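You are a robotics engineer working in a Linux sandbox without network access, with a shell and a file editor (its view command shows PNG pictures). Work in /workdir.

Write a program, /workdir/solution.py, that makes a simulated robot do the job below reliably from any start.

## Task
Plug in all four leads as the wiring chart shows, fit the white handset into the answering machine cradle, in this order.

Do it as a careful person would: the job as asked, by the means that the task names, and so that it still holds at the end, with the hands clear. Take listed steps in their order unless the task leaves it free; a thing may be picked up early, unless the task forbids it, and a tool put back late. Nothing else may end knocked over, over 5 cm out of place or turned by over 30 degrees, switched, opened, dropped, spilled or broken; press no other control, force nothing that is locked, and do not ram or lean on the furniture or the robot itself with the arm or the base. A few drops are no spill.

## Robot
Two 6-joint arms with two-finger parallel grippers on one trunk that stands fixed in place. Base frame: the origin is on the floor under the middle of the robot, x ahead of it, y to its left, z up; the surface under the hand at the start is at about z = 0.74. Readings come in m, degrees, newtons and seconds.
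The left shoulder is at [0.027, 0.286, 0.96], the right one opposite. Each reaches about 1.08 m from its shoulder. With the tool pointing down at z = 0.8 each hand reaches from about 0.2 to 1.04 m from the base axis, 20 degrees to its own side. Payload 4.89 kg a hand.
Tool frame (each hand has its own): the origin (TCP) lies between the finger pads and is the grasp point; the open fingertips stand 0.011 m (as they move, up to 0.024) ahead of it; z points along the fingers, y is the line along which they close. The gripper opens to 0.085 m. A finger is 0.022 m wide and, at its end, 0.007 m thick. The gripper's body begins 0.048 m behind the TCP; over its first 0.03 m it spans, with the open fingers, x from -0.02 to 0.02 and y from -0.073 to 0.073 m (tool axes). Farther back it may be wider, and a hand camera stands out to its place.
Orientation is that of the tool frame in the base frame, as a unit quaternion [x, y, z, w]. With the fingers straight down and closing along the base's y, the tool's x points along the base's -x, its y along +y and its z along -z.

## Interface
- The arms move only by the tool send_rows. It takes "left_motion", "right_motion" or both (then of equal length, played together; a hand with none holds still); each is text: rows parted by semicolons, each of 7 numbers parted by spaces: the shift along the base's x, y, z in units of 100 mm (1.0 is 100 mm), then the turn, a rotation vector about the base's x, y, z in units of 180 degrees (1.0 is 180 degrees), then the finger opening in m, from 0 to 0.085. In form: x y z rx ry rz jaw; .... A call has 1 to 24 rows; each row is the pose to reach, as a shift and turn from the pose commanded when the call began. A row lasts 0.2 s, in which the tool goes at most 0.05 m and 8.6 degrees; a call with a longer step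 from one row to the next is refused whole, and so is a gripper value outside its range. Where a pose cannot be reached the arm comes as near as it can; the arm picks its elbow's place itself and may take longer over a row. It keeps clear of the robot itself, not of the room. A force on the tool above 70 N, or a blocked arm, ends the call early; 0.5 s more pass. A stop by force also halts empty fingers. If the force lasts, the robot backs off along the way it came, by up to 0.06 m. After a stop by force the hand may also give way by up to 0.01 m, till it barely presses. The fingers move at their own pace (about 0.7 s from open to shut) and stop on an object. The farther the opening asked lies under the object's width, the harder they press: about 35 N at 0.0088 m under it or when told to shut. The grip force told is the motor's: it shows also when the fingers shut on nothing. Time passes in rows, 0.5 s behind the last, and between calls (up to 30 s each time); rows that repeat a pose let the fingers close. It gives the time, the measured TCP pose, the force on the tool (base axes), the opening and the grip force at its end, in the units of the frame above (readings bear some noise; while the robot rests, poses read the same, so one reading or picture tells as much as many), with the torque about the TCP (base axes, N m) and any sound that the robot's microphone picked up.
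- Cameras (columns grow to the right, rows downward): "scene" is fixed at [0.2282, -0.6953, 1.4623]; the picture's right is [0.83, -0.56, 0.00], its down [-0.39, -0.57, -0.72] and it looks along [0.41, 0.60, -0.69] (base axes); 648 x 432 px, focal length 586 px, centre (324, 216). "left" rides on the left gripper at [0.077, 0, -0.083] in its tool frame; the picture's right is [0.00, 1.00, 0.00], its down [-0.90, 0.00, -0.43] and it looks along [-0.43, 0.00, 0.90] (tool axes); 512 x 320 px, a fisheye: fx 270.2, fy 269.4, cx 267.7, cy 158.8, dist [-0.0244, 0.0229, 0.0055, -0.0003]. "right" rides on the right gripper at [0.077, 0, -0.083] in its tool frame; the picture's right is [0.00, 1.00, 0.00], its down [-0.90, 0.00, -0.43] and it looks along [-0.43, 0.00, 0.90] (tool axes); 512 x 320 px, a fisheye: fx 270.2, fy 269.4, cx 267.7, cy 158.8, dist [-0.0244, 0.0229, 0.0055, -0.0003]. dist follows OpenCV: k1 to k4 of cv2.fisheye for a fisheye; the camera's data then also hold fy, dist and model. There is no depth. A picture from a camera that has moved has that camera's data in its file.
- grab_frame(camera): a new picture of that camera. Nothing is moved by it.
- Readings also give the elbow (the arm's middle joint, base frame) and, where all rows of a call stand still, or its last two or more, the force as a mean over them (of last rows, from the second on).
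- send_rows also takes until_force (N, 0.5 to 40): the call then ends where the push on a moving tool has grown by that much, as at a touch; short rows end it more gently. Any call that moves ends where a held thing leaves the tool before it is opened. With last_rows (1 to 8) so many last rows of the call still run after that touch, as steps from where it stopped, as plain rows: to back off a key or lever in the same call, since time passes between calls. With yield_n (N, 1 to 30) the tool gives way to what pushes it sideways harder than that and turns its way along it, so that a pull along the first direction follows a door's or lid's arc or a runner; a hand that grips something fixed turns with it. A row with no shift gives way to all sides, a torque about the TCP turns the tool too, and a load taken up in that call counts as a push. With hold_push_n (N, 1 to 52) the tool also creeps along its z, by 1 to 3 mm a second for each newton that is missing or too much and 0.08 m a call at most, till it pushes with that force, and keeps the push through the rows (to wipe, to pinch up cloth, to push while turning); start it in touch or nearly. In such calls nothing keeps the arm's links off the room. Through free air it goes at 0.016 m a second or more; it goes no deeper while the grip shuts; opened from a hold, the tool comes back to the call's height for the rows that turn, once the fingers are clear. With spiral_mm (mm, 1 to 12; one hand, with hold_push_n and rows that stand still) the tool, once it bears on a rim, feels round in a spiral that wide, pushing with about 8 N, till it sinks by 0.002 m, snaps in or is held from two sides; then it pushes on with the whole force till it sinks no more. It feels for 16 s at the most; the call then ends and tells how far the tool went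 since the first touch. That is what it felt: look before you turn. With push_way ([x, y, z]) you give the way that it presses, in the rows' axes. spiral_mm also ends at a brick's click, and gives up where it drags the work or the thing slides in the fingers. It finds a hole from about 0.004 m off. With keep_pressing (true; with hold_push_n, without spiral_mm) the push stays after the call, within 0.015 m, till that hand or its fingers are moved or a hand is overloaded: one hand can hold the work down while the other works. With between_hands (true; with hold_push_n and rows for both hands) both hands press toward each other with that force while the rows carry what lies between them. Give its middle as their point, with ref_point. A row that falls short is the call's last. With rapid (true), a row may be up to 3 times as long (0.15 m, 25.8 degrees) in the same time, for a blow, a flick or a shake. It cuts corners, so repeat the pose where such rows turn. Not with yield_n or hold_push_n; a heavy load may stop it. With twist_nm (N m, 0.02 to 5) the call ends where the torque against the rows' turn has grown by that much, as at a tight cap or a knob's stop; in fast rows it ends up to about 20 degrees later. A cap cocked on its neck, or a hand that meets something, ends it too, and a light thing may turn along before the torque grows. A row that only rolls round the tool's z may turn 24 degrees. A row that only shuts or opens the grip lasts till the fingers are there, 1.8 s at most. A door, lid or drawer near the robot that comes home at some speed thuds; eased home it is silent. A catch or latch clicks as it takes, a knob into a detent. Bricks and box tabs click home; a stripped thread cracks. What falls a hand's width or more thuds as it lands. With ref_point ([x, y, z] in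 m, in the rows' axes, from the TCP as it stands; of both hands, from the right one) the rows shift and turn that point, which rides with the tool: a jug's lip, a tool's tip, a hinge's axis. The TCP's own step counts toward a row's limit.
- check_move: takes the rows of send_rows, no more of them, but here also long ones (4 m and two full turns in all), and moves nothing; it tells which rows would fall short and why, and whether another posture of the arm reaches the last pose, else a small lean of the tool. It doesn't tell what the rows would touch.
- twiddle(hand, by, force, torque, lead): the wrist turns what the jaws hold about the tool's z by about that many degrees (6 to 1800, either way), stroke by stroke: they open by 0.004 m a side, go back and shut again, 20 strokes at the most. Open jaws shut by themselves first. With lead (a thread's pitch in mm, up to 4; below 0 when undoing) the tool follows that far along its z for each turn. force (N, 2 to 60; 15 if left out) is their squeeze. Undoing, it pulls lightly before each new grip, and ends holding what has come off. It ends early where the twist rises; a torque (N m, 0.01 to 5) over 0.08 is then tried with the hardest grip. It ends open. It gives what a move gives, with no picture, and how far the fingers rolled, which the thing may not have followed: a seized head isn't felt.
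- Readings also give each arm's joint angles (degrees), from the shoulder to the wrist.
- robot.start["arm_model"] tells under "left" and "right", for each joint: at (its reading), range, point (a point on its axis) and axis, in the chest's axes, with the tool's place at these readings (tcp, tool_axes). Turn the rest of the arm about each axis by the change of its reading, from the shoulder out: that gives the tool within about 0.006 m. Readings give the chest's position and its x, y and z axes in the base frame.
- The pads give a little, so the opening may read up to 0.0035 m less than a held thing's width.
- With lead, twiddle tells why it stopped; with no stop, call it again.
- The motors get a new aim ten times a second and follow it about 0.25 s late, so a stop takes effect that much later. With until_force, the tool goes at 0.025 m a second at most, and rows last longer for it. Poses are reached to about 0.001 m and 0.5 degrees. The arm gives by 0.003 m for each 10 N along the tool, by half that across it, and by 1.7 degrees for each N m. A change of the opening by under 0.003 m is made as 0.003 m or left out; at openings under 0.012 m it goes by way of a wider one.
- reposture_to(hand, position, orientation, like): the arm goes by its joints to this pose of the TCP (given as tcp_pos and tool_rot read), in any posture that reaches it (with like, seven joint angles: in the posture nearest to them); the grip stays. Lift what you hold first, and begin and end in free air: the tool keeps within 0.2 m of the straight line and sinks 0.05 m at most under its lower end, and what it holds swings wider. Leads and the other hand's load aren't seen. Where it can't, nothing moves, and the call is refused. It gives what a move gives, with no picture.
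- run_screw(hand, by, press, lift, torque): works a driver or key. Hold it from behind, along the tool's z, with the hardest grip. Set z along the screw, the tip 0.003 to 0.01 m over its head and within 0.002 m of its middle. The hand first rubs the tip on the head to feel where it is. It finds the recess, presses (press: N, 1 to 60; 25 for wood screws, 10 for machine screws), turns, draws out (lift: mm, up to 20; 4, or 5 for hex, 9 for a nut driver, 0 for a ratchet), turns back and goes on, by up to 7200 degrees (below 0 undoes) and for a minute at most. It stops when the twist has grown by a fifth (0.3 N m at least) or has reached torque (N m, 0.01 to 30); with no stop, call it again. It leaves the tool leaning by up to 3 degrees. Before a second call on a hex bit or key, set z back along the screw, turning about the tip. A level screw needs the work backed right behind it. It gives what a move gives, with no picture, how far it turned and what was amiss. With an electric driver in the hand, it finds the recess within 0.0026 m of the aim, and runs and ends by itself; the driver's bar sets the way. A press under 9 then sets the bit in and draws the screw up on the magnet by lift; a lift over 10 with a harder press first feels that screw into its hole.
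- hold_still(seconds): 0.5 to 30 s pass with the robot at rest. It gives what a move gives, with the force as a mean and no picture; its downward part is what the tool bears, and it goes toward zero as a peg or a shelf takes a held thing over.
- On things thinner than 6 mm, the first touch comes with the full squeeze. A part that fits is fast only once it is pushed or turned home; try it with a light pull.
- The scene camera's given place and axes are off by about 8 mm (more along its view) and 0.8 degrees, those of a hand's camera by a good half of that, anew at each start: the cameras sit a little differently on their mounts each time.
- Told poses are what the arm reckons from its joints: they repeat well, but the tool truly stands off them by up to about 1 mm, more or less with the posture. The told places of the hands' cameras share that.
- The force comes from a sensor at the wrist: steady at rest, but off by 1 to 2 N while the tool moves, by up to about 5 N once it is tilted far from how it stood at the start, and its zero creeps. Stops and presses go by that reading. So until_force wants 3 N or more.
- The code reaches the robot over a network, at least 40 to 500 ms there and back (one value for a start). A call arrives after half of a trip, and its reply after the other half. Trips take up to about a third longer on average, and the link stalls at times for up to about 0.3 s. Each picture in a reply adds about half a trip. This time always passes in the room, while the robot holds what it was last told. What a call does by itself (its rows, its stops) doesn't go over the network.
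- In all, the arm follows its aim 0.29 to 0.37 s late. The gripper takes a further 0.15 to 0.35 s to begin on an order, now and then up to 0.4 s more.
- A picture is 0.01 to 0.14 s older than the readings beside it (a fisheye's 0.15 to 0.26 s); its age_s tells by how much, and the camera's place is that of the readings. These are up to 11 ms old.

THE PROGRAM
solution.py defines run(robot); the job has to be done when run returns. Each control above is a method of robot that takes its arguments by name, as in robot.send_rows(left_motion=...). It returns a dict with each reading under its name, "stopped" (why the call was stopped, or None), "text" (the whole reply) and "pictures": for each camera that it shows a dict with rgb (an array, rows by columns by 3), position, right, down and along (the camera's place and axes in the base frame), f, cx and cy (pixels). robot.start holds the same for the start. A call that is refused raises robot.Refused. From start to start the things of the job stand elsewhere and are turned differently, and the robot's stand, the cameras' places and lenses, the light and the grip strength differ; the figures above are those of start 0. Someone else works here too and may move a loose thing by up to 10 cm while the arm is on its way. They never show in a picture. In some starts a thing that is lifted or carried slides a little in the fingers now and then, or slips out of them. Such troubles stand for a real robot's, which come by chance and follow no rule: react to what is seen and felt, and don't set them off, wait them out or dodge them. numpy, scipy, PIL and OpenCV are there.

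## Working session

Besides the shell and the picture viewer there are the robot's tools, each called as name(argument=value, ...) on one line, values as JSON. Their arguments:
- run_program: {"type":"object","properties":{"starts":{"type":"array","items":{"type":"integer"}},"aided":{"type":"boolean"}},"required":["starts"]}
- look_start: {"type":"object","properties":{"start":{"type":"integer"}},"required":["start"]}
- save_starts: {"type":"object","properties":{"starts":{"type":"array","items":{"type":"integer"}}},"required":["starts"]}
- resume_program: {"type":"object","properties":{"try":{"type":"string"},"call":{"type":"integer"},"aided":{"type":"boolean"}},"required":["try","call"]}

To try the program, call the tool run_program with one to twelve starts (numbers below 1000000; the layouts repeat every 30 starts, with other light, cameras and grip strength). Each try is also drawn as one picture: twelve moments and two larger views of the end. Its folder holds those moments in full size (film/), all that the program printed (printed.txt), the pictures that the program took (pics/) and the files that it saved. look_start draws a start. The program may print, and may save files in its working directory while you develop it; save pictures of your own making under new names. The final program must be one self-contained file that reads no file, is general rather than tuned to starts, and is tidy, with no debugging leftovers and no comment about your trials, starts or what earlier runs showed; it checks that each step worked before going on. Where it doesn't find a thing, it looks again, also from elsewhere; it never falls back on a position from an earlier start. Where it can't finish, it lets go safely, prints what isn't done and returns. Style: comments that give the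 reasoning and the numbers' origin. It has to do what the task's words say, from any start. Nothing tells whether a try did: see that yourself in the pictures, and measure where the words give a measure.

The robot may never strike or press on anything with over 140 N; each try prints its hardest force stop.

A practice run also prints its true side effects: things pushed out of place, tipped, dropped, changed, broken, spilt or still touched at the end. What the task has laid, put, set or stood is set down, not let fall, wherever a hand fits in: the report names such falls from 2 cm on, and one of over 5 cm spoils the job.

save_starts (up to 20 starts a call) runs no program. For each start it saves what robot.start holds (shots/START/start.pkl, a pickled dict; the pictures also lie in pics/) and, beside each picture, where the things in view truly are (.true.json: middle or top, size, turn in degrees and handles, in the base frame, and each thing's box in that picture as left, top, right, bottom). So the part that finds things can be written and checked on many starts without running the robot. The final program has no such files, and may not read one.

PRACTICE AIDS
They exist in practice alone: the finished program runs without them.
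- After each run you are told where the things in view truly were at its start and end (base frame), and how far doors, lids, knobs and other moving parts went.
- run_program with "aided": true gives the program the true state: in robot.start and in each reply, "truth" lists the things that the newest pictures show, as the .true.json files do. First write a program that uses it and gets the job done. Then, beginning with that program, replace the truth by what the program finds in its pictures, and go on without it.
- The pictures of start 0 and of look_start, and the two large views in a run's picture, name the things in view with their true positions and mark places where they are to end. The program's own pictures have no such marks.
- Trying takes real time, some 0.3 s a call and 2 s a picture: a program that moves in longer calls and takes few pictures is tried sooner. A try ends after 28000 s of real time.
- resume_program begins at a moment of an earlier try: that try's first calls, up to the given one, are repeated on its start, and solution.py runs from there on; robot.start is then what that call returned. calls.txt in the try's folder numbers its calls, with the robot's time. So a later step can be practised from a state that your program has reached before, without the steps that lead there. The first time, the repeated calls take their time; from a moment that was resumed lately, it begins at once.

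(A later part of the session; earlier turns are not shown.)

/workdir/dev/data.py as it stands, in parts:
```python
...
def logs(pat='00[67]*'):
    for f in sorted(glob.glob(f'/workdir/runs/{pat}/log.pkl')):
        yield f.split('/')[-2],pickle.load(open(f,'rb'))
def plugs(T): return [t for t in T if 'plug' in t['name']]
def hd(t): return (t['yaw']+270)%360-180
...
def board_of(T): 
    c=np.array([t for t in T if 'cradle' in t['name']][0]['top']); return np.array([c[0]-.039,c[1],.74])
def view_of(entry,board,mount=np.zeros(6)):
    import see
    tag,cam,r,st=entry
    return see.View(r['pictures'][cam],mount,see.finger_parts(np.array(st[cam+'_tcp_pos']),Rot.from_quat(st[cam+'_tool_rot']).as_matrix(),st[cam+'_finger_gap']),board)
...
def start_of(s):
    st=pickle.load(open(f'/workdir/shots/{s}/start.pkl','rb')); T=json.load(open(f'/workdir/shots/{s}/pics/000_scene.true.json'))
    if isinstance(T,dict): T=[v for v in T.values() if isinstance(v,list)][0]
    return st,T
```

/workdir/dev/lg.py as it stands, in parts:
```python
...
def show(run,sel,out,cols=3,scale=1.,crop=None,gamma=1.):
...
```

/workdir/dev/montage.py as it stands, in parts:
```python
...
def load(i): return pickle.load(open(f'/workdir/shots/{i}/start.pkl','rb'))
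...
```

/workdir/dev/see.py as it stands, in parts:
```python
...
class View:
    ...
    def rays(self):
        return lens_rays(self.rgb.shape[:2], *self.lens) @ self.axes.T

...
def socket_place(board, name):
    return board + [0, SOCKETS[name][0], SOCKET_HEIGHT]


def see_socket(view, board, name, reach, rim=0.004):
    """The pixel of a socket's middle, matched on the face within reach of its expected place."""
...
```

```bash
cd /workdir; cat dev/proto.py
```

```text
import time, pickle
import numpy as np, cv2
from scipy.spatial.transform import Rotation as Rot
np.set_printoptions(precision=4,suppress=True,linewidth=200)
DOWN = np.diag([-1.,1,-1])
def axes(ang):
    return Rot.from_euler('ZXY',[ang[0],ang[2],-ang[1]],degrees=True).as_matrix()@DOWN
def angles(R):
    a=Rot.from_matrix(R@DOWN).as_euler('ZXY',degrees=True); return np.array([a[0],-a[2],a[1]])
def head(y): return np.array([np.cos(np.radians(y)),np.sin(np.radians(y)),0])
LOG=[]
class Hand:
    def __init__(s,robot,h):
        s.r=robot; s.h=h; s.last=robot.start; s.jaw=.085; s.sync()
        st=robot.start; m=st['arm_model'][h]; use=[0,1,3,4,5,6]
        s.at=np.radians(m['at'])[use]; s.rng=np.radians(m['range'])[use]
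        c=np.array(st['chest position'])
        s.pt=np.array(m['point'])[use]+c; s.ax=np.array(m['axis'])[use]; s.ax/=np.linalg.norm(s.ax,axis=1)[:,None]
        s.p0=np.array(m['tcp'])+c; s.R0=Rot.from_matrix(np.array(m['tool_axes']).T).as_matrix()
    def fk(s,q):
        R=np.eye(3); t=np.zeros(3); P=[];A=[]
        for k in range(6):
            P.append(R@s.pt[k]+t); A.append(R@s.ax[k])
            r=Rot.from_rotvec(s.ax[k]*(q[k]-s.at[k])).as_matrix()
            t=t+R@(s.pt[k]-r@s.pt[k]); R=R@r
        return R@s.p0+t,R@s.R0,np.array(P),np.array(A)
    def bend(s,p,ang):
        q=s.at.copy(); R=axes(ang)
        for it in range(60):
            pp,RR,P,A=s.fk(q)
            e=np.r_[p-pp,.3*Rot.from_matrix(R@RR.T).as_rotvec()]
            if np.linalg.norm(e)<1e-3: return np.degrees(q[2])
            J=np.vstack([np.cross(A,pp-P).T,.3*A.T])
            dq=np.linalg.solve(J.T@J+1e-3*np.eye(6),J.T@e)
            q=np.clip(q+dq*min(1,.3/np.abs(dq).max()),s.rng[:,0],s.rng[:,1])
        return 0
    @property
    def pos(s): return np.array(s.last[s.h+'_tcp_pos'])
    @property
    def rot(s): return Rot.from_quat(s.last[s.h+'_tool_rot']).as_matrix()
    def sync(s): s.p=s.pos; s.a=angles(s.rot)
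    def go(s,*way,jaw=None,step=.045,hold=0,fine=False,**kw):
        if jaw is not None: s.jaw=jaw
        rows=[]; p,a=s.p,s.a
        for q,b in way:
            q=p if q is None else np.array(q,float); b=a if b is None else np.array(b,float)
            d=np.linalg.norm(q-p); n=max(1,int(np.ceil(max(d/step,np.linalg.norm(b-a)/8))))
            rows+=[(p+(q-p)*(k+1)/n,a+(b-a)*(k+1)/n) for k in range(n)]
            if fine and q is not None and d>.006 and np.array_equal(q,way[-1][0]): rows.insert(-1,(q-(q-p)/d*.004,b))
            p,a=q,b
        rows+=[(p,a)]*hold or ([] if rows else [(p,a)])
        heard=[]
        while rows:
            part,rows=rows[:24],rows[24:]; R=axes(s.a)
            txt=';'.join(' '.join(f'{v:.5f}' for v in [*((q-s.p)*10),*(Rot.from_matrix(axes(b)@R.T).as_rotvec()/np.pi),s.jaw]) for q,b in part)
            s.last=r=s.r.send_rows(**{s.h+'_motion':txt},**kw)
            extra=[l[:150] for l in r['text'].split('\n') if not l.startswith(('left_','right_','chest','clock','left j','right j'))]
            if r['stopped']:
                if "row's line" in r['stopped']:
                    u=part[-1][0]-s.p; u/=np.linalg.norm(u); s.p=s.p+u*((s.pos-s.p)@u)
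                    if np.linalg.norm(s.pos-s.p)>.004 or np.abs(part[-1][1]-s.a).max()>.1: s.sync()
                else: s.sync()
                rows=[]
            else:
                s.p,s.a=part[-1]
                if 'out of reach' in r['text'] or (np.linalg.norm(s.pos-s.p)>.004 and np.linalg.norm(r[s.h+'_ft_force'])<4): s.sync()
                elif np.linalg.norm(r[s.h+'_ft_force'])<3: s.p=s.p+.25*(s.pos-s.p)
            print(f'   {r["clock"]} {s.h} {"fine" if fine else ""} err',np.round((s.pos-s.p)*1000,1),np.round(angles(s.rot)-s.a,1),'F',r.get(s.h+'_mean force',r[s.h+'_ft_force']),'gap',r[s.h+'_finger_gap'],r[s.h+'_grip_force'],[e.replace("the force on the tool changed by as much as was asked","FORCE")[:110] for e in extra])
        return s.last
    def look(s,tag='',cam=None):
        r=s.r.grab_frame(camera=cam or s.h)
        LOG.append((tag,cam or s.h,r,{k:v for k,v in s.last.items() if k!='pictures'}))
        return r
SOCK=dict(LINE=0,DSL=-.125,PHONE=-.195,R12=-.265,TEL=-.378,P6=-.442,B12=-.555,B6=-.625)
LEAN=15
class Job:
    def __init__(s,robot):
        s.r=robot; s.L=Hand(robot,'left'); s.R=Hand(robot,'right'); s.T=robot.start['truth']
        s.cr=np.array([t for t in s.T if 'cradle' in t['name']][0]['top']); s.face=s.cr[0]-.039
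        s.active=None
    def sock(s,n): return np.array([s.face,s.cr[1]+.390+SOCK[n],.788])
    def use(s,h):
        if s.active is not h:
            o=s.R if h is s.L else s.L
            o.go(([*o.p[:2],max(o.p[2],1.0)],None),([.33,.48 if o is s.L else -.48,1.1],(0,0,0)))
            s.active=h
        return h
    def truth(s,h,tag):
        s.T=h.look(tag)['truth']; return s.T
    def free(s,col):
        return sorted([t for t in s.T if t['name']==col+' plug' and not(t['centre'][2]>.775 and t['centre'][0]>s.face-.03)],key=lambda t:-t['centre'][1])
    def dump(s,tag):
        print('##',tag,' '.join(f"{t['name'][:3]}({t['centre'][0]-s.face:.3f},{t['centre'][1]-s.cr[1]:.3f},{t['centre'][2]:.3f},{(t['yaw']+270)%360-180:.0f},{t['tilt']})" for t in s.T if 'plug' in t['name'] or 'handset' in t['name']))
    def survey(s,h,y,tag='survey'):
        s.use(h); h.go(([*h.p[:2],max(h.p[2],.93)],None),([s.face-.17,y,.95],(0,-10,0)),jaw=.085,hold=1); s.truth(h,tag); s.dump(tag)
    def near(s,P):
        return min([t for t in s.T if t['name']==P['name']],key=lambda t:np.linalg.norm(np.array(t['centre'])-P['centre']))
    def pick(s,h,P):
        s.use(h)
        yaw=(P['yaw']+270)%360-180; c=np.array(P['centre'])
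        for k in range(3):
            yaw=(P['yaw']+270)%360-180; c=np.array(P['centre'])
            h.go(([*h.p[:2],max(h.p[2],.885)],None),([*(c+head(yaw)*.03)[:2],.885],(yaw,10,0)),jaw=.028,hold=1); s.truth(h,'top'); P=s.near(P)
            yaw=(P['yaw']+270)%360-180; c=np.array(P['centre']); tcp=c-head(yaw)*(.0063-(.001 if 'black' in P['name'] else 0)); tcp[2]+=.7665-.746
            z=axes((yaw,LEAN,0))[:,2]
            h.go((tcp-z*.065,(yaw,LEAN,0)),hold=1); s.truth(h,'pre'); Q=s.near(P)
            if np.linalg.norm(np.array(Q['centre'])-P['centre'])<.002: break
            print('## MOVED'); P=Q
        h.go((tcp-z*.003,None),step=.005,until_force=4); h.go((tcp-[0,0,.004],None),step=.004,until_force=4); print('touch z',h.pos[2])
        h.go((h.p+[0,0,.0015],None)); h.go(jaw=0,hold=2); s.truth(h,'gripped'); s.held(h,P)
        return P
    def arm(s,P,goal):
        c=np.array(P['centre']); yaw=(P['yaw']+270)%360-180
        return max((s.L,s.R),key=lambda h:min(h.bend(c+[0,0,.08],(yaw,LEAN,0)),h.bend(c+head(yaw)*.03+[0,0,.14],(yaw,10,0)),h.bend(goal+[-.015,0,.05],(0,LEAN,0)))+(15 if h is s.active else 0))
    def shift(s,P,dx,dy,yaw):
        goal=np.array([s.face+dx,s.cr[1]+dy,.7665]); h=s.arm(P,goal); print('#### shift',h.h)
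        s.pick(h,P)
        h.go((h.p+[0,0,.02],None),(goal+[0,0,.02],(yaw,LEAN,0)),step=.01,until_force=10); s.truth(h,'carried'); s.held(h,P)
        h.go((goal-[0,0,.004],None),step=.004,until_force=4); h.go((h.p+[0,0,.001],None)); h.go(jaw=.028,hold=2); h.go(([*h.p[:2],.885],None))
    def calib(s,h,y):
        s.use(h); sg=1 if h is s.L else -1
        for dx,dy,z,ang in ((-.13,0,.93,(0,20,0)),(-.10,sg*.10,.89,(-sg*35,20,0)),(-.10,-sg*.02,.89,(sg*30,20,0)),(-.06,sg*.05,.835,(0,25,0)),(-.07,sg*.05,.90,(0,0,0)),(-.09,sg*.05,.88,(0,20,sg*20))):
            h.go(([s.face+dx,s.cr[1]+y+dy,z],ang),hold=2,jaw=.085); s.truth(h,'calib')
        h.go(jaw=0,hold=2); s.truth(h,'shut')
    def held(s,h,P):
        Q=min([t for t in s.T if t['name']==P['name']],key=lambda t:np.linalg.norm(np.array(t['centre'])-h.pos-[0,0,-.02]))
        o=Rot.from_euler('z',-h.a[0],degrees=True).apply(np.array(Q['centre'])-h.pos)
        print('## inhand',np.round(o*1000,1),round((Q['yaw']+270-h.a[0])%360-180),Q['tilt'])
        return o
    def plug(s,P,name,via=()):
        S=s.sock(name); c=np.array(P['centre']); yaw=(P['yaw']+270)%360-180
        h=s.arm(P,S)
        print('#### plug',name,h.h)
        P=s.pick(h,P); half=.023 if 'black' in P['name'] else .025
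        o=np.array([.0063,0,-.0205]); at=S-o-[half,0,0]
        r=h.go(([*h.p[:2],.80 if via else .83],None),*[([s.face+x,s.cr[1]+y,.80],(a,LEAN,0)) for x,y,a in via],([at[0]-.025,at[1],.83],(0,LEAN,0)),(at-[.02,0,0],None),hold=1,step=.02,until_force=12)
        s.truth(h,'held'); o2=s.held(h,P)
        if r['stopped'] or np.linalg.norm(o2-o)>.008:
            print('## LOST'); h.go((h.p+[0,0,.05],None),jaw=.03); return False
        if np.linalg.norm(o2-o)>.0018: at=S-o2-[half,0,0]; print('## SLID')
        h.go((at-[.006,0,0],None)); s.truth(h,'near')
        h.go((at+[.02,0,0],None),step=.004,until_force=8); print('depth',(h.pos-at)*1000)
        h.go((h.p+[.03,0,0],None),step=.004,until_force=30); print('depth',(h.pos-at)*1000); s.truth(h,'home')
        h.go(jaw=.03,hold=2); s.truth(h,'open'); h.go((h.p+[-.012,0,.05],None),step=.01,until_force=8); h.go(([h.p[0]-.02,h.p[1],.90],None))
        return True
    def lead(s,col,which,names,first=None):
        y=np.mean([s.sock(n)[1] for n in names]); h=s.L if y>-.02 else s.R
        s.survey(h,y); F=s.free(col); F=F[:2] if which==0 else F[-2:]
        if first is None: first=0 if s.sock(names[0])[1]-F[1]['centre'][1]>F[0]['centre'][1]-s.sock(names[1])[1] else 1
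        for k in range(2):
            if s.plug(F[first],names[first]): break
            s.survey(h,y); F=s.free(col); F=F[:2] if which==0 else F[-2:]
        for k in range(2):
            s.survey(s.active,np.clip(y,-.1,.5) if s.active is s.L else np.clip(y,-.5,.1)); F=s.free(col)
            if s.plug(F[0] if which==0 else F[-1],names[1-first]): break
    def handset(s): return [t for t in s.T if 'handset' in t['name']][0]
    def park(s):
        h=s.use(s.R); H=s.handset(); c=np.array(H['centre'])
        for dx,dy in ((-.12,.1),(-.12,-.1),(.05,0)):
            h.go(([c[0]+dx,c[1]+dy,1.0],(0,0,0)),hold=1); s.truth(h,'handset far')
        H=s.handset(); c=np.array(H['centre'])
        psi=(H['yaw']+270)%360-180; k=min(range(-2,3),key=lambda k:max(abs(psi-90*k),abs(90*k))); a=psi-90*k
        h.go(([c[0],c[1],.97],(a,0,0)),hold=1); s.truth(h,'handset top'); s.dump('hs'); c=np.array(s.handset()['centre'])
        h.go(([c[0],c[1],.92],None),hold=1); s.truth(h,'handset pre')
        h.go(([c[0],c[1],.875],None)); h.go(jaw=0,hold=2); s.truth(h,'handset gripped')
        spot=[s.face-.12,s.cr[1]-.42]
        h.go(([c[0],c[1],.89],None),([min(c[0],s.face-.07),c[1],.89],None),([*spot,.89],(-90*k,0,0)),step=.03,hold=1); s.truth(h,'handset held'); s.dump('hs held')
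        h.go(([*spot,.865],None),step=.004,until_force=4); h.go(jaw=.085,hold=2); h.go(([*spot,.97],None)); s.truth(h,'handset parked'); s.dump('parked')
    def cradle(s):
        h=s.use(s.R); A=(0,25,0)
        h.go(([*h.p[:2],.97],None),(s.cr+[-.02,0,.10],A),hold=1,jaw=.085); s.truth(h,'cradle')
        c=np.array(s.handset()['centre']); h.go(([*h.p[:2],.97],None),([c[0]-.03,c[1],.97],A),hold=1); s.truth(h,'handset top2')
        H=s.handset(); c=np.array(H['centre']); psi=(H['yaw']+270)%360-180
        h.go(([c[0]-.02,c[1],.92],(psi,25,0)),hold=1); s.truth(h,'handset pre2'); c=np.array(s.handset()['centre'])
        h.go(([c[0]-.005,c[1],.875],None)); h.go(jaw=0,hold=2); s.truth(h,'handset gripped2')
        over=s.cr+[-.005,0,.135+.030]
        h.go(([*h.p[:2],1.0],None),([*over[:2],1.0],A),(over,None),step=.03,hold=1,fine=True); s.truth(h,'handset over'); s.dump('over'); print(h.pos-s.handset()['centre'])
        h.go((over-[0,0,.06],None),step=.004,until_force=5); s.truth(h,'handset in'); s.dump('in'); print(h.pos-over)
        h.go((h.p-[0,0,.02],None),step=.004,until_force=20); s.truth(h,'handset pushed'); s.dump('pushed'); print(h.pos-over)
        h.go(jaw=.085,hold=2); h.go((h.p+[-.04,0,.07],None)); s.truth(h,'handset done'); s.dump('done')
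def run(robot):
    J=Job(robot); t=time.time()
    try:
        J.dump('start'); J.park()
        J.calib(J.R,-.1); J.calib(J.L,.22)
        J.lead('grey',0,('LINE','DSL'))
        J.survey(J.L,J.cr[1]+.2); F=J.free('black')
        if F[1]['centre'][0]>J.face-.2: J.shift(F[1],-.225,max(.19,F[1]['centre'][1]-J.cr[1]),-20)
        J.lead('green',0,('PHONE','TEL'))
        J.lead('black',1,('P6','B6'))
        J.survey(J.R,J.cr[1]+.05); F=J.free('black')
        J.plug(min(F,key=lambda t:t['centre'][0]),'B12',via=[(-.24,0.1,-45),(-.24,-.22,-45)])
        for k in range(2):
            J.survey(J.active,J.cr[1]+.05); F=J.free('black')
            if not F or J.plug(F[0],'R12'): break
        J.survey(J.R,J.cr[1],'end')
        J.cradle()
        J.R.go(([.33,-.48,1.1],(0,0,0)))
    finally:
        pickle.dump(LOG,open('log.pkl','wb')); print('real',time.time()-t)
```

```bash
cd /workdir; cat dev/data.py dev/tplug.py dev/ths.py dev/mont.py dev/lg.py; ls runs; ls runs/007_start1; head -c 3000 runs/007_start1/printed.txt
```

```text
import sys,pickle,glob; sys.path.insert(0,'/workdir/dev')
import numpy as np
def logs(pat='00[67]*'):
    for f in sorted(glob.glob(f'/workdir/runs/{pat}/log.pkl')):
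        yield f.split('/')[-2],pickle.load(open(f,'rb'))
def plugs(T): return [t for t in T if 'plug' in t['name']]
def hd(t): return (t['yaw']+270)%360-180
from scipy.spatial.transform import Rotation as Rot
def board_of(T): 
    c=np.array([t for t in T if 'cradle' in t['name']][0]['top']); return np.array([c[0]-.039,c[1],.74])
def view_of(entry,board,mount=np.zeros(6)):
    import see
    tag,cam,r,st=entry
    return see.View(r['pictures'][cam],mount,see.finger_parts(np.array(st[cam+'_tcp_pos']),Rot.from_quat(st[cam+'_tool_rot']).as_matrix(),st[cam+'_finger_gap']),board)
def tone_img(t):
    im=(np.nan_to_num(t)*255).astype(np.uint8)[...,None].repeat(3,2); im[np.isnan(t)]=(90,30,30); return im
import json
def start_of(s):
    st=pickle.load(open(f'/workdir/shots/{s}/start.pkl','rb')); T=json.load(open(f'/workdir/shots/{s}/pics/000_scene.true.json'))
    if isinstance(T,dict): T=[v for v in T.values() if isinstance(v,list)][0]
    return st,T
import sys,time,collections; sys.path.insert(0,'/workdir/dev')
from data import *; from see import *
np.set_printoptions(precision=1,suppress=True,linewidth=200)
M=pickle.load(open('/workdir/dev/mounts.pkl','rb')); E=collections.defaultdict(list); FP=[]; T0=time.time(); n=0
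for name,L in logs('007*'):
    per=[]
    for i,e in enumerate(L):
        tag,cam,r,st=e
        if tag not in sys.argv[1:]: continue
        m,b=M[name,cam]; v=view_of(e,b,m); P=[t for t in plugs(r['truth']) if t['centre'][2]<.775]
        if tag=='survey': cols=('grey','green','black'); area=(b+[-.29,-.55,0],b+[-.03,.6,0])
        else:
            p=np.array(st[cam+'_tcp_pos']); t=min(P,key=lambda t:np.linalg.norm(np.array(t['centre'][:2])-p[:2])); P=[t]; cols=(t['name'].split()[0],); c=np.array(t['centre']); area=(c-.025,c+.025)
        for col in cols:
            F=v.find(PLUGS[col],area,np.arange(-180,180,15),6 if tag=='survey' else 2); n+=1; used=set()
            for t in P:
                if col not in t['name']: continue
                c=np.array(t['centre']); u=v.pixel(c).astype(int)
                vis=15<u[0]<496 and 15<u[1]<300 and v.bare[u[1]-8:u[1]+9,u[0]-5:u[0]+6].all()
                f=[f for f in F if np.linalg.norm((f.centre-c)[:2])<.012]
                if f:
                    used|={id(x) for x in f}; f=f[0]; d=(f.centre-c)@turn(hd(t))*1000; E[tag,col].append([d[0],d[1],wrap(f.yaw-hd(t)),f.score*100]); per.append((f.centre-c)[:2]*1000)
                    if abs(wrap(f.yaw-hd(t)))>12 or f.score<.5 or np.abs(d[:2]).max()>4: print('  odd',name,i,tag,col,u,np.array(E[tag,col][-1]),c[2])
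                elif vis: print('  MISS',name,i,tag,col,u,c[2])
            FP+=[(round(f.score,2),name,i,col,v.pixel(f.centre).astype(int).tolist()) for f in F if id(f) not in used]
    print(name,np.median(per,0))
for k in sorted(E): print(k,len(E[k]),'med',np.median(E[k],0),'sd',np.std(E[k],0),'min score',np.min(E[k],0)[3].round())
print(sorted(FP)[::-1][:12]); print((time.time()-T0)/n)
import sys,time,collections; sys.path.insert(0,'/workdir/dev')
from data import *; from see import *; from mont import mont
np.set_printoptions(precision=1,suppress=True,linewidth=200)
M=pickle.load(open('/workdir/dev/mounts.pkl','rb')); ims=[]; T0=time.time()
for name,L in logs('007*'):
    out=[]
    for i,e in enumerate(L):
        tag,cam,r,st=e
        if tag.replace('handset ','') not in ('far','top','pre','parked','top2','pre2') or 'handset' not in tag: continue
        m,b=M[name,cam]; v=view_of(e,b,m); t=[t for t in r['truth'] if 'handset' in t['name']][0]; c=np.array(t['centre'])
        area=(b+[-.29,-.55,0],b+[.14,.1,0])
        F=sorted(v.find(STANDING,area,np.arange(-90,90,15),3)+v.find(FLAT,area,np.arange(-90,90,10),2)+v.find(ON_EDGE,area,np.arange(-90,90,10),2),key=lambda f:-f.score)
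        if not F: out.append(f'{i}:none'); ims.append(tone_img(v.tone('white'))); continue
        f=F[0]; o=max([g.score for g in F if g.shape is not STANDING or np.linalg.norm(g.centre-c)>.02],default=0)
        d=np.r_[(f.centre-c)[:2]*1000,(f.yaw-hd(t)+90)%180-90]
        out.append(f"{i}:{'' if f.shape is STANDING else 'LYING'}{np.round(d).astype(int).tolist()} {f.score:.2f}/{o:.2f}".replace(', ',','))
        if f.score<.7 or np.abs(d).max()>3.5: ims.append(tone_img(v.tone('white'))); cv2.putText(ims[-1],name+' '+out[-1],(3,14),0,.6,(0,0,255),1)
    print(name[9:],' '.join(out))
print(time.time()-T0,len(ims)); mont(ims[:20],'/workdir/view/a.png',4,.75)
import sys, cv2, numpy as np, os
def mont(files,out,cols=2,scale=1.0,crop=None):
    ims=[]
    for f in files:
        im=cv2.imread(f) if isinstance(f,str) else f
        if crop: im=im[crop[1]:crop[3],crop[0]:crop[2]]
        im=cv2.resize(im,None,fx=scale,fy=scale,interpolation=cv2.INTER_CUBIC)
        if isinstance(f,str): cv2.putText(im,os.path.basename(f),(3,14),0,.5,(0,0,255),1)
        ims.append(im)
    H=max(i.shape[0] for i in ims); W=max(i.shape[1] for i in ims)
    ims=[np.pad(i,((0,H-i.shape[0]),(0,W-i.shape[1]),(0,0))) for i in ims]
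    while len(ims)%cols: ims.append(np.zeros_like(ims[0]))
    cv2.imwrite(out,np.vstack([np.hstack(ims[k:k+cols]) for k in range(0,len(ims),cols)]))
if __name__=='__main__':
    mont(sys.argv[4:],sys.argv[1],int(sys.argv[2]),float(sys.argv[3]))
import sys; sys.path.insert(0,'/workdir/dev')
from cam import *
from mont import mont
def show(run,sel,out,cols=3,scale=1.,crop=None,gamma=1.):
    L=pickle.load(open(f'/workdir/runs/{run}/log.pkl','rb')); ims=[]
    for i,(tag,cam,r,st) in enumerate(L):
        if sel(i,tag,cam):
            im=r['pictures'][cam]['rgb'][:,:,::-1]
            if crop: im=im[crop[1]:crop[3],crop[0]:crop[2]]
            im=(255*(im/255.)**gamma).astype(np.uint8)
            im=cv2.resize(im,None,fx=scale,fy=scale,interpolation=cv2.INTER_CUBIC)
            cv2.putText(im,f'{i} {cam} {tag}',(3,14),0,.5,(0,0,255),1); ims.append(im)
    mont(ims,out,cols)
003_start0
004_start0
005_start0
006_start14
006_start24
006_start26
006_start6
007_start1
007_start13
007_start19
007_start2
007_start21
007_start28
007_start3
007_start5
calls.txt
film
film.png
log.pkl
pics
printed.txt
solution.py
## start gre(-0.107,0.456,0.746,-1,90) gre(-0.108,0.384,0.746,-1,90) gre(-0.056,0.052,0.746,-21,90) gre(-0.082,-0.015,0.746,-21,90) bla(-0.088,0.222,0.746,-7,90) bla(-0.097,0.151,0.746,-7,90) bla(-0.114,-0.146,0.746,-5,90) bla(-0.120,-0.218,0.746,-5,90) whi(-0.211,-0.300,0.814,68,0)
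   2.7 left  err [-0.2 -0.1 -0.4] [ 0.1  0.2 -0.1] F [0.5, -0.2, -0.1] gap 0.0853 0.1 []
   4.8 right  err [ 0.   0.4 -0.2] [-0.   0.1  0. ] F [0.4, 0.0, 0.0] gap 0.0853 0.1 []
   6.8 right  err [-0.1 -0.2 -0.3] [-0.  -0.   0.1] F [-0.2, 0.2, 0.2] gap 0.0853 0.1 []
   8.9 right  err [-0.1  0.3 -0.1] [-0.  -0.1  0. ] F [-0.7, -0.5, 0.2] gap 0.0853 0.1 []
   11.7 right  err [ 0.3 -0.2 -0.1] [-0.   0.2  0. ] F [0.1, 0.0, 0.2] gap 0.0853 0.0 []
## hs gre(-0.107,0.456,0.746,-1,90) gre(-0.108,0.384,0.746,-1,90) gre(-0.056,0.052,0.746,-21,90) gre(-0.082,-0.015,0.746,-21,90) bla(-0.088,0.222,0.746,-7,90) bla(-0.097,0.151,0.746,-7,90) bla(-0.114,-0.146,0.746,-5,90) bla(-0.120,-0.218,0.746,-5,90) whi(-0.211,-0.300,0.814,68,0)
   13.1 right  err [ 0.3  0.  -0.2] [-0.2  0.2  0.1] F [-0.1, 0.1, 0.3] gap 0.0853 0.2 []
   14.1 right  err [-0.3  0.1  0.2] [-0.2  0.2  0.1] F [0.2, -0.4, 0.4] gap 0.0853 0.1 []
   16.7 right  err [-0.2  0.1  0.2] [-0.2  0.2  0.1] F [0.16, -0.07, 0.86] gap 0.048 39.7 []
   19.9 right  err [ 0.3 -0.2  0.2] [ 0.1 -0.  -0.1] F [-0.4, 0.2, -1.4] gap 0.048 40.0 []
## hs held gre(-0.107,0.456,0.746,-1,90) gre(-0.108,0.384,0.746,-1,90) gre(-0.056,0.052,0.746,-21,90) gre(-0.082,-0.015,0.746,-21,90) bla(-0.088,0.222,0.746,-7,90) bla(-0.097,0.151,0.746,-7,90) bla(-0.114,-0.146,0.746,-5,90) bla(-0.120,-0.218,0.746,-5,90) whi(-0.120,-0.421,0.829,0,1)
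   21.9 right  err [ 0.9 -0.3 -0. ] [ 0.2 -0.  -0.1] F [-0.2, 0.0, -1.0] gap 0.048 40.4 ["stopped in row 6 (right hand): FORCE; the commanded pose now lies on the row's line, as far along as t"]
   23.8 right  err [ 0.6 -0.2  0.1] [ 0.2 -0.  -0.1] F [-0.15, -0.04, -0.12] gap 0.0853 0.0 []
   25.1 right  err [-0.3  0.1  0. ] [ 0.2  0.1 -0.1] F [-0.6, 0.5, -0.1] gap 0.0853 0.0 []
## parked gre(-0.107,0.456,0.746,-1,90) gre(-0.108,0.384,0.746,-1,90) gre(-0.056,0.052,0.746,-21,90) gre(-0.082,-0.015,0.746,-21,90) bla(-0.088,0.222,0.746,-7,90) bla(-0.097,0.151,0.746,-7,90) bla(-0.114,-0.146,0.746,-5,90) bla(-0.120,-0.218,0.746,-5,90) whi(-0.120,-0.421,0.814,0,0)
   27.9 right  err [-0.1  0.2 -0.2] [-0.2 -0.1  0. ] F [0.29, 0.04, 0.3] gap 0.0853 0.0 []
   30.1 right  err [ 0.1 -0.1 -0.1] [-0.2 -0.1  0.2] F [0.43, -0.26, 0.06] gap 0.0853 0.1 []
   33.2 right  err [ 0.2  0.  -0.6] [ 0.2 -0.2 -0.1] F [0.1, -0.47, 0.1] gap 0.0853 0.1 []
   35.2 right  err [-0.1 -0.1 -0.2] [ 0.2  0.2 -0.2] F [0.43, -0.37, 0.11] gap 0.0853 0.1 []
   37.2 right  err [ 0.1 -0.1  0.4] [0.1 0.2 0.2] F [-0.3, 0.14, -0.24] gap 0.0853 0.1 []
   39.2 right  err [-0.1  0.  -0.1] [ 0.  -0.1  0. ] F [0.2, -0.93, 0.27] gap 0.0853 0.1 []
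   41.3 right  err [-0.1  0.  -0.1] [ 0.  -0.1  0. ] F [0.17, -0.7, 0.05] gap 0.0 32.7 []
   44.5 right  err [0.1 0.8 0.1] [0.
```

View /workdir/start0/pics/000_scene.png

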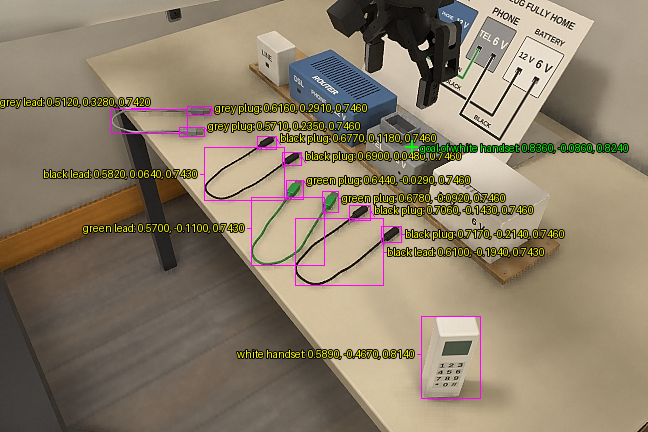

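```bash
cd /workdir; python -c "
import sys; sys.path.insert(0,'dev')
from lg import *
L=pickle.load(open('runs/007_start1/log.pkl','rb'))
print([(i,t,c[0]) for i,(t,c,r,s) in enumerate(L)])
print(L[0][2].keys(), L[0][2]['pictures']['right'].keys())
show('007_start1',lambda i,t,c:t in('survey','end','handset gripped2','handset over','handset done') and i not in (30,45,60),'view/a.png',3,.9)
"; sed -n 30,75p runs/007_start1/printed.txt | cut -c1-260
```

```text
[(0, 'handset far', 'r'), (1, 'handset far', 'r'), (2, 'handset far', 'r'), (3, 'handset top', 'r'), (4, 'handset pre', 'r'), (5, 'handset gripped', 'r'), (6, 'handset held', 'r'), (7, 'handset parked', 'r'), (8, 'calib', 'r'), (9, 'calib', 'r'), (10, 'calib', 'r'), (11, 'calib', 'r'), (12, 'calib', 'r'), (13, 'calib', 'r'), (14, 'shut', 'r'), (15, 'calib', 'l'), (16, 'calib', 'l'), (17, 'calib', 'l'), (18, 'calib', 'l'), (19, 'calib', 'l'), (20, 'calib', 'l'), (21, 'shut', 'l'), (22, 'survey', 'l'), (23, 'top', 'l'), (24, 'pre', 'l'), (25, 'gripped', 'l'), (26, 'held', 'l'), (27, 'near', 'l'), (28, 'home', 'l'), (29, 'open', 'l'), (30, 'survey', 'l'), (31, 'top', 'l'), (32, 'pre', 'l'), (33, 'gripped', 'l'), (34, 'held', 'l'), (35, 'near', 'l'), (36, 'home', 'l'), (37, 'open', 'l'), (38, 'survey', 'l'), (39, 'top', 'l'), (40, 'pre', 'l'), (41, 'gripped', 'l'), (42, 'carried', 'l'), (43, 'survey', 'l'), (44, 'top', 'l'), (45, 'pre', 'l'), (46, 'gripped', 'l'), (47, 'held', 'l'), (48, 'near', 'l'), (49, 'home', 'l'), (50, 'open', 'l'), (51, 'survey', 'l'), (52, 'top', 'l'), (53, 'pre', 'l'), (54, 'gripped', 'l'), (55, 'held', 'l'), (56, 'near', 'l'), (57, 'home', 'l'), (58, 'open', 'l'), (59, 'survey', 'r'), (60, 'top', 'r'), (61, 'pre', 'r'), (62, 'gripped', 'r'), (63, 'held', 'r'), (64, 'near', 'r'), (65, 'home',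 'r'), (66, 'open', 'r'), (67, 'survey', 'r'), (68, 'top', 'r'), (69, 'pre', 'r'), (70, 'gripped', 'r'), (71, 'held', 'r'), (72, 'near', 'r'), (73, 'home', 'r'), (74, 'open', 'r'), (75, 'survey', 'r'), (76, 'top', 'r'), (77, 'pre', 'r'), (78, 'gripped', 'r'), (79, 'held', 'r'), (80, 'near', 'r'), (81, 'home', 'r'), (82, 'open', 'r'), (83, 'survey', 'r'), (84, 'top', 'l'), (85, 'pre', 'l'), (86, 'gripped', 'l'), (87, 'held', 'l'), (88, 'near', 'l'), (89, 'home', 'l'), (90, 'open', 'l'), (91, 'end', 'r'), (92, 'cradle', 'r'), (93, 'handset top2', 'r'), (94, 'handset pre2', 'r'), (95, 'handset gripped2', 'r'), (96, 'handset over', 'r'), (97, 'handset in', 'r'), (98, 'handset pushed', 'r'), (99, 'handset done', 'r')]
dict_keys(['stopped', 'text', 'taken', 'truth', 'pictures']) dict_keys(['position', 'right', 'down', 'along', 'f', 'cx', 'cy', 'fy', 'dist', 'model', 'age_s', 'rgb'])
   58.9 left  err [ 0.  -0.1 -0.2] [ 0.1  0.1 -0.1] F [1.32, 0.18, 0.11] gap 0.0853 0.1 []
   61.1 left  err [ 0.  -0.1 -0.2] [ 0.1  0.1 -0.1] F [1.29, 0.13, -0.11] gap 0.0 29.7 []
   63.6 left  err [-0.3 -0.2 -0.1] [0.1 0.  0. ] F [0.4, -0.4, -0.2] gap 0.0853 0.0 []
## survey gre(-0.107,0.456,0.746,-1,90) gre(-0.108,0.384,0.746,-1,90) gre(-0.056,0.052,0.746,-21,90) gre(-0.082,-0.015,0.746,-21,90) bla(-0.088,0.222,0.746,-7,90) bla(-0.097,0.151,0.746,-7,90) bla(-0.114,-0.146,0.746,-5,90) bla(-0.120,-0.218,0.746,-5,90) whi(-
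#### plug DSL left
   66.4 left  err [0.  0.4 0.1] [-0.  -0.2 -0. ] F [0.0, -0.6, 0.2] gap 0.0279 0.1 []
   67.8 left  err [-0.3 -0.4  0.4] [-0.  -0.2  0. ] F [0.7, -0.1, 0.1] gap 0.0279 0.1 []
   71.3 left  err [ 0.1  0.1 -0.1] [-0.  -0.3  0.1] F [0.2, 0.1, 0.7] gap 0.0279 0.0 []
   72.5 left  err [0.5 0.5 0.1] [-0.  -0.3  0. ] F [0.4, -0.1, 0.2] gap 0.0279 0.1 ["stopped in row 2 (left hand): FORCE; the commanded pose now lies on the row's line, as far along as th"]
touch z 0.766
   73.4 left  err [ 0.4  0.4 -0.2] [-0.  -0.3  0.1] F [0.2, 0.0, 0.0] gap 0.0279 0.0 []
   74.9 left  err [ 0.3  0.3 -0.1] [-0.  -0.3  0.1] F [0.28, 0.02, 0.03] gap 0.0152 40.8 []
## inhand [  6.2  -0.6 -21.2] -1 90
   84.6 left  err [ 0.2 -0.2  0. ] [ 0.1 -0.1 -0.2] F [0.2, 0.1, 0.3] gap 0.0152 40.5 []
## inhand [  6.   -0.7 -21.5] 0 90
   85.7 left  err [-0.1  0.1 -0.1] [-0.   0.1 -0.2] F [0.1, 0.3, -0.5] gap 0.0149 40.3 []
   87.6 left  err [0.  0.1 0. ] [-0.   0.1  0. ] F [3.9, -0.7, -1.4] gap 0.0149 40.6 ["stopped in row 6 (left hand): FORCE; the commanded pose now lies on the row's line, as far along as th"]
depth [7.9 0.1 0. ]
   89.3 left  err [ 0.  -0.2  0.3] [ 0.1 -0.7 -0. ] F [-3.1, -0.8, -0.7] gap 0.0149 40.5 ['heard: snap', "stopped in row 6 (left hand): FORCE; the commanded pose now lies on the row's line, as far along as th"]
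depth [12.1 -0.2  0.3]
   91.0 left  err [ 0.2 -0.1  0.4] [0.1 0.1 0.1] F [-1.03, -0.47, 0.08] gap 0.0295 0.0 []
   93.8 left  err [ 0.2  0.4 -0.1] [0.1 0.1 0.1] F [0.2, 0.0, -0.1] gap 0.0295 0.1 []
   95.0 left  err [ 0.2 -0.3  0.1] [0.1 0.1 0.1] F [0.1, 0.2, -0.6] gap 0.0295 0.0 []
   96.9 left  err [-0.2  0.1  0.5] [ 0.   0.1 -0.1] F [0.3, -0.2, -0.1] gap 0.0853 0.1 []
## survey gre(-0.101,0.450,0.746,54,90) gre(-0.013,0.264,0.788,0,90) gre(-0.056,0.052,0.746,-21,90) gre(-0.082,-0.015,0.746,-21,90) bla(-0.088,0.222,0.746,-7,90) bla(-0.097,0.151,0.746,-7,90) bla(-0.114,-0.146,0.746,-5,90) bla(-0.120,-0.218,0.746,-5,90) whi(-0
#### plug LINE left
   100.3 left  err [ 0.2 -0.1 -0.1] [0.2 0.2 0.1] F [0.3, -0.3, 0.0] gap 0.0285 0.0 []
   101.8 left  err [-0.2  0.  -0.1] [ 0.2 -0.1 -0.2] F [1.0, 0.2, 0.0] gap 0.0285 0.1 []
   105.2 left  err [ 0.1  0.2 -0.2] [ 0.2 -0.1 -0.1] F [0.2, -0.3, -0.2] gap 0.0285 0.2 []
   106.4 left  err [-0.2 -0.2 -0. ] [ 0.2 -0.2 -0.2] F [0.8, -0.1, 0.4] gap 0.0285 0.1 ["stopped in row 2 (left hand): FORCE; the commanded pose now lies on the row's line, as far along as th"]
touch z 0.7659
   107.3 left  err [-0.2 -0.1 -0.2] [ 0.2 -0.1 -0.1] F [0.7, -0.3, -0.3] gap 0.0285 0.1 []
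   109.0 left  err [0.1 0.1 0. ] [0.1 0.1 0.2] F [0.55, -0.2, 0.03] gap 0.0152 41.1 []
## inhand [  6.6  -0.  -21.4] 0 90
   116.4 left  err [ 0.4 -0.4  0. ] [ 0.2  0.2 -0.3] F [0.2, 0.5, 0.5] gap 0.0152 40.7 []
## inhand [  6.8  -0.5 -20.5] 0 90
   117.4 left  err [0.1 0.1 0.1] [ 0.2  0.2 -0.3] F [0.4, 0.2, 0.1] gap 0.0152 41.3 []
   119.0 left  err [ 0.  -0.1  0.3] [ 0.2  0.4 -0.1] F [5.8, 0.1, -2.0] gap 0.0152 41.0 ["stopped in row 5 (left hand): FORCE; the commanded pose now lies on the row's line, as far along as th"]
depth [ 4.6 -0.1  0.3]
   120.8 left  err [ 0.  -0.3  0.5] [ 0.2 -0.2 -0.1] F [-0.5, 0.5, -1.8] gap 0.0152 40.7 ['heard: snap', "stopped in row 6 (left hand): FORCE; the commanded pose now lies on the row's line, as far along as th"]
depth [11.2 -0.3  0.5]
   122.4 left  err [ 0.  -0.2  0.4] [ 0.2 -0.2 -0.1] F [0.14, -0.04, -0.39] gap 0.0295 0.1 []
   125.3 left  err [ 0.5 -0.1  0.1] [ 0.2 -0.2 -0.1] F [0.4, -0.1, -0.5] gap 0.0295 0.1 []
   126.4 left  err [-0.1 -0.1 -0.3] [ 0.2 -0.1 -0.1] F [0.5, 0.4, -0.4] gap 0.0295 0.1 []
   128.5 left  err [-0.4  0.2  0.2] [0.1 0.1 0.1] F [0.5, 0.0, -0.5] gap 0.0853 0.0 []
## survey gre(-0.013,0.389,0.788,0,90) gre(-0.013,0.264,0.788,0,90) gre(-0.056,0.052,0.746,-21,90) gre(-0.082,-0.015,0.746,-21,90) bla(-0.088,0.222,0.746,-7,90) bla(-0.097,0.151,0.746,-7,90) bla(-0.114,-0.146,0.746,-5,90) bla(-0.120,-0.218,0.746,-5,90) whi(-0.
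```

View /workdir/view/a.png

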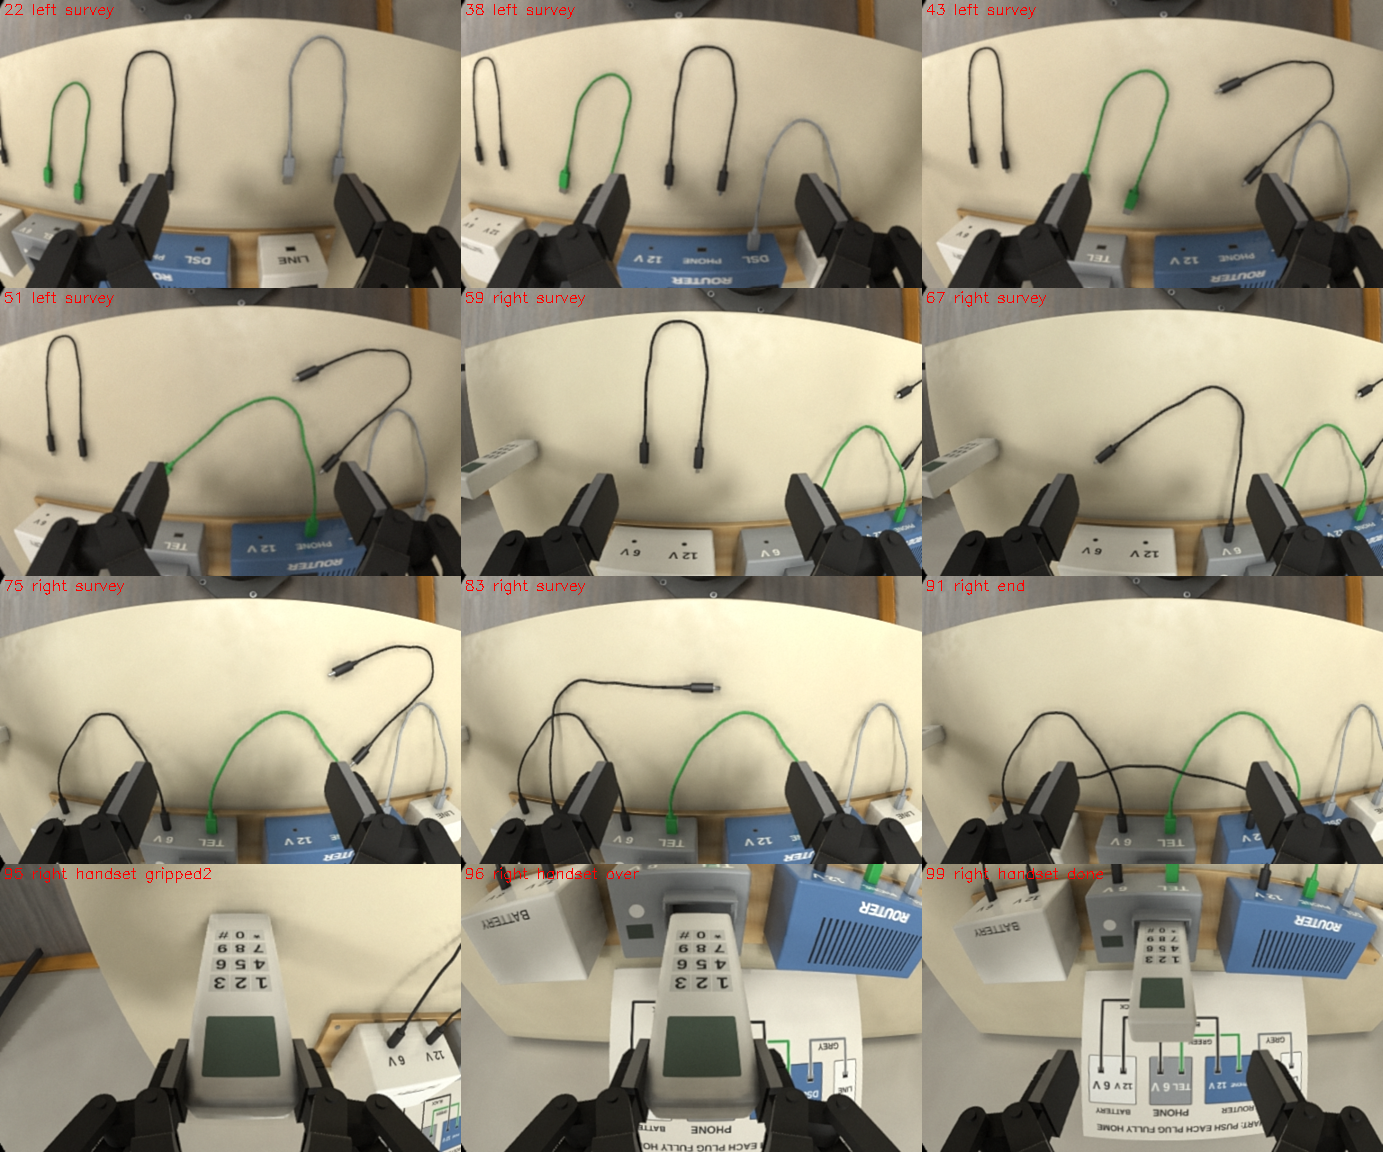

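```bash
cd /workdir; cat > /tmp/t1.py <<'E'
import sys; sys.path.insert(0,'/workdir/dev')
from data import *; from see import *
np.set_printoptions(precision=2,suppress=True,linewidth=200)
st,T=start_of(0); m=st['arm_model']['left']; print(np.array(m['point']),m['tcp'],m['range'])
print('psi',[round(hd([t for t in start_of(s)[1] if 'handset' in t['name']][0])) if any('handset' in t['name'] and 'yaw' in t for t in start_of(s)[1]) else None for s in range(30)])
M=pickle.load(open('/workdir/dev/mounts.pkl','rb')); A=[];B={}
for name,L in logs('007*'):
    for i,e in enumerate(L):
        tag,cam,r,s=e; p=np.array(s[cam+'_tcp_pos'])
        if tag=='held':
            t=min(plugs(r['truth']),key=lambda t:np.linalg.norm(np.array(t['centre'])-p+[0,0,.02])); g=np.array(L[i-1][3][cam+'_tcp_pos'])
            A.append([(p[2]-t['centre'][2])*1000,(g[2]-.746)*1000,'black' in t['name']])
            m,b=M[name,cam]; v=view_of(e,b,m); n=min(SOCKETS,key=lambda n:abs(socket_place(b,n)[1]-p[1]))
            for rim in (.004,.002,.0012,.0008):
                uv=see_socket(v,b,n,.003,rim)
                if uv is not None:
                    ray=cv2.getRectSubPix(v.rays.astype(np.float32),(1,1),tuple(uv))[0,0]; q=v.place+ray*(b[0]-v.place[0])/ray[0]
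                    tb=board_of(r['truth'])
                    B.setdefault((rim,SOCKETS[n][1]),[]).append(np.r_[(q-socket_place(b,n))[1:]*1000,(q[1]-socket_place(tb,n)[1])*1000])
A=np.array(A); A=A[abs(A[:,1]-21.5)<2]
for k in (0,1):
    a=A[A[:,2]==k]; print(k,len(a),a.mean(0),a.std(0),(a[:,0]-a[:,1]).mean(),(a[:,0]-a[:,1]).std())
for k in sorted(B): print(k,len(B[k]),np.mean(B[k],0),np.std(B[k],0))
E
python /tmp/t1.py; python -c "
import sys; sys.path.insert(0,'dev')
from lg import *
show('007_start1',lambda i,t,c:i in (23,24,25,26,63,71,92,94,97),'view/a.png',3,.9)
"
```

```text
[[0.06 0.42 0.  ]
 [0.03 0.29 0.  ]
 [0.03 0.29 0.  ]
 [0.1  0.4  0.42]
 [0.47 0.31 0.33]
 [0.44 0.19 0.33]
 [0.54 0.17 0.23]] [0.5351, 0.1673, 0.0899] [[-170.0, 170.0], [-95.0, 112.0], [0.0, 0.0], [2.0, 164.0], [-66.0, 273.0], [-170.0, 170.0], [-175.0, 175.0]]
psi [57, 68, 179, -85, 71, -65, -74, -72, 79, 100, 153, -52, 161, -70, 39, 6, 152, 57, -136, -109, 160, -37, 122, -141, -170, -95, 150, 86, -22, -139]
0 31 [21.09 21.15  0.  ] [0.6  0.47 0.  ] -0.051612903225847065 0.4556958293267165
1 31 [20.52 21.07  1.  ] [0.55 0.45 0.  ] -0.558064516129075 0.48578117571225254
(0.0008, 'round') 32 [ 0.02  0.05 -0.36] [0.21 0.23 0.41]
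(0.0008, 'square') 32 [ 0.02 -0.01 -0.49] [0.19 0.2  0.35]
(0.0012, 'round') 32 [ 0.02  0.05 -0.36] [0.21 0.23 0.41]
(0.0012, 'square') 31 [ 0.09 -0.01 -0.41] [0.22 0.21 0.34]
(0.002, 'round') 32 [ 0.05  0.05 -0.33] [0.22 0.23 0.44]
(0.002, 'square') 29 [ 0.14 -0.01 -0.35] [0.34 0.21 0.41]
(0.004, 'round') 24 [ 0.06  0.06 -0.35] [0.44 0.23 0.52]
(0.004, 'square') 7 [ 0.32  0.07 -0.04] [0.17 0.11 0.19]
```

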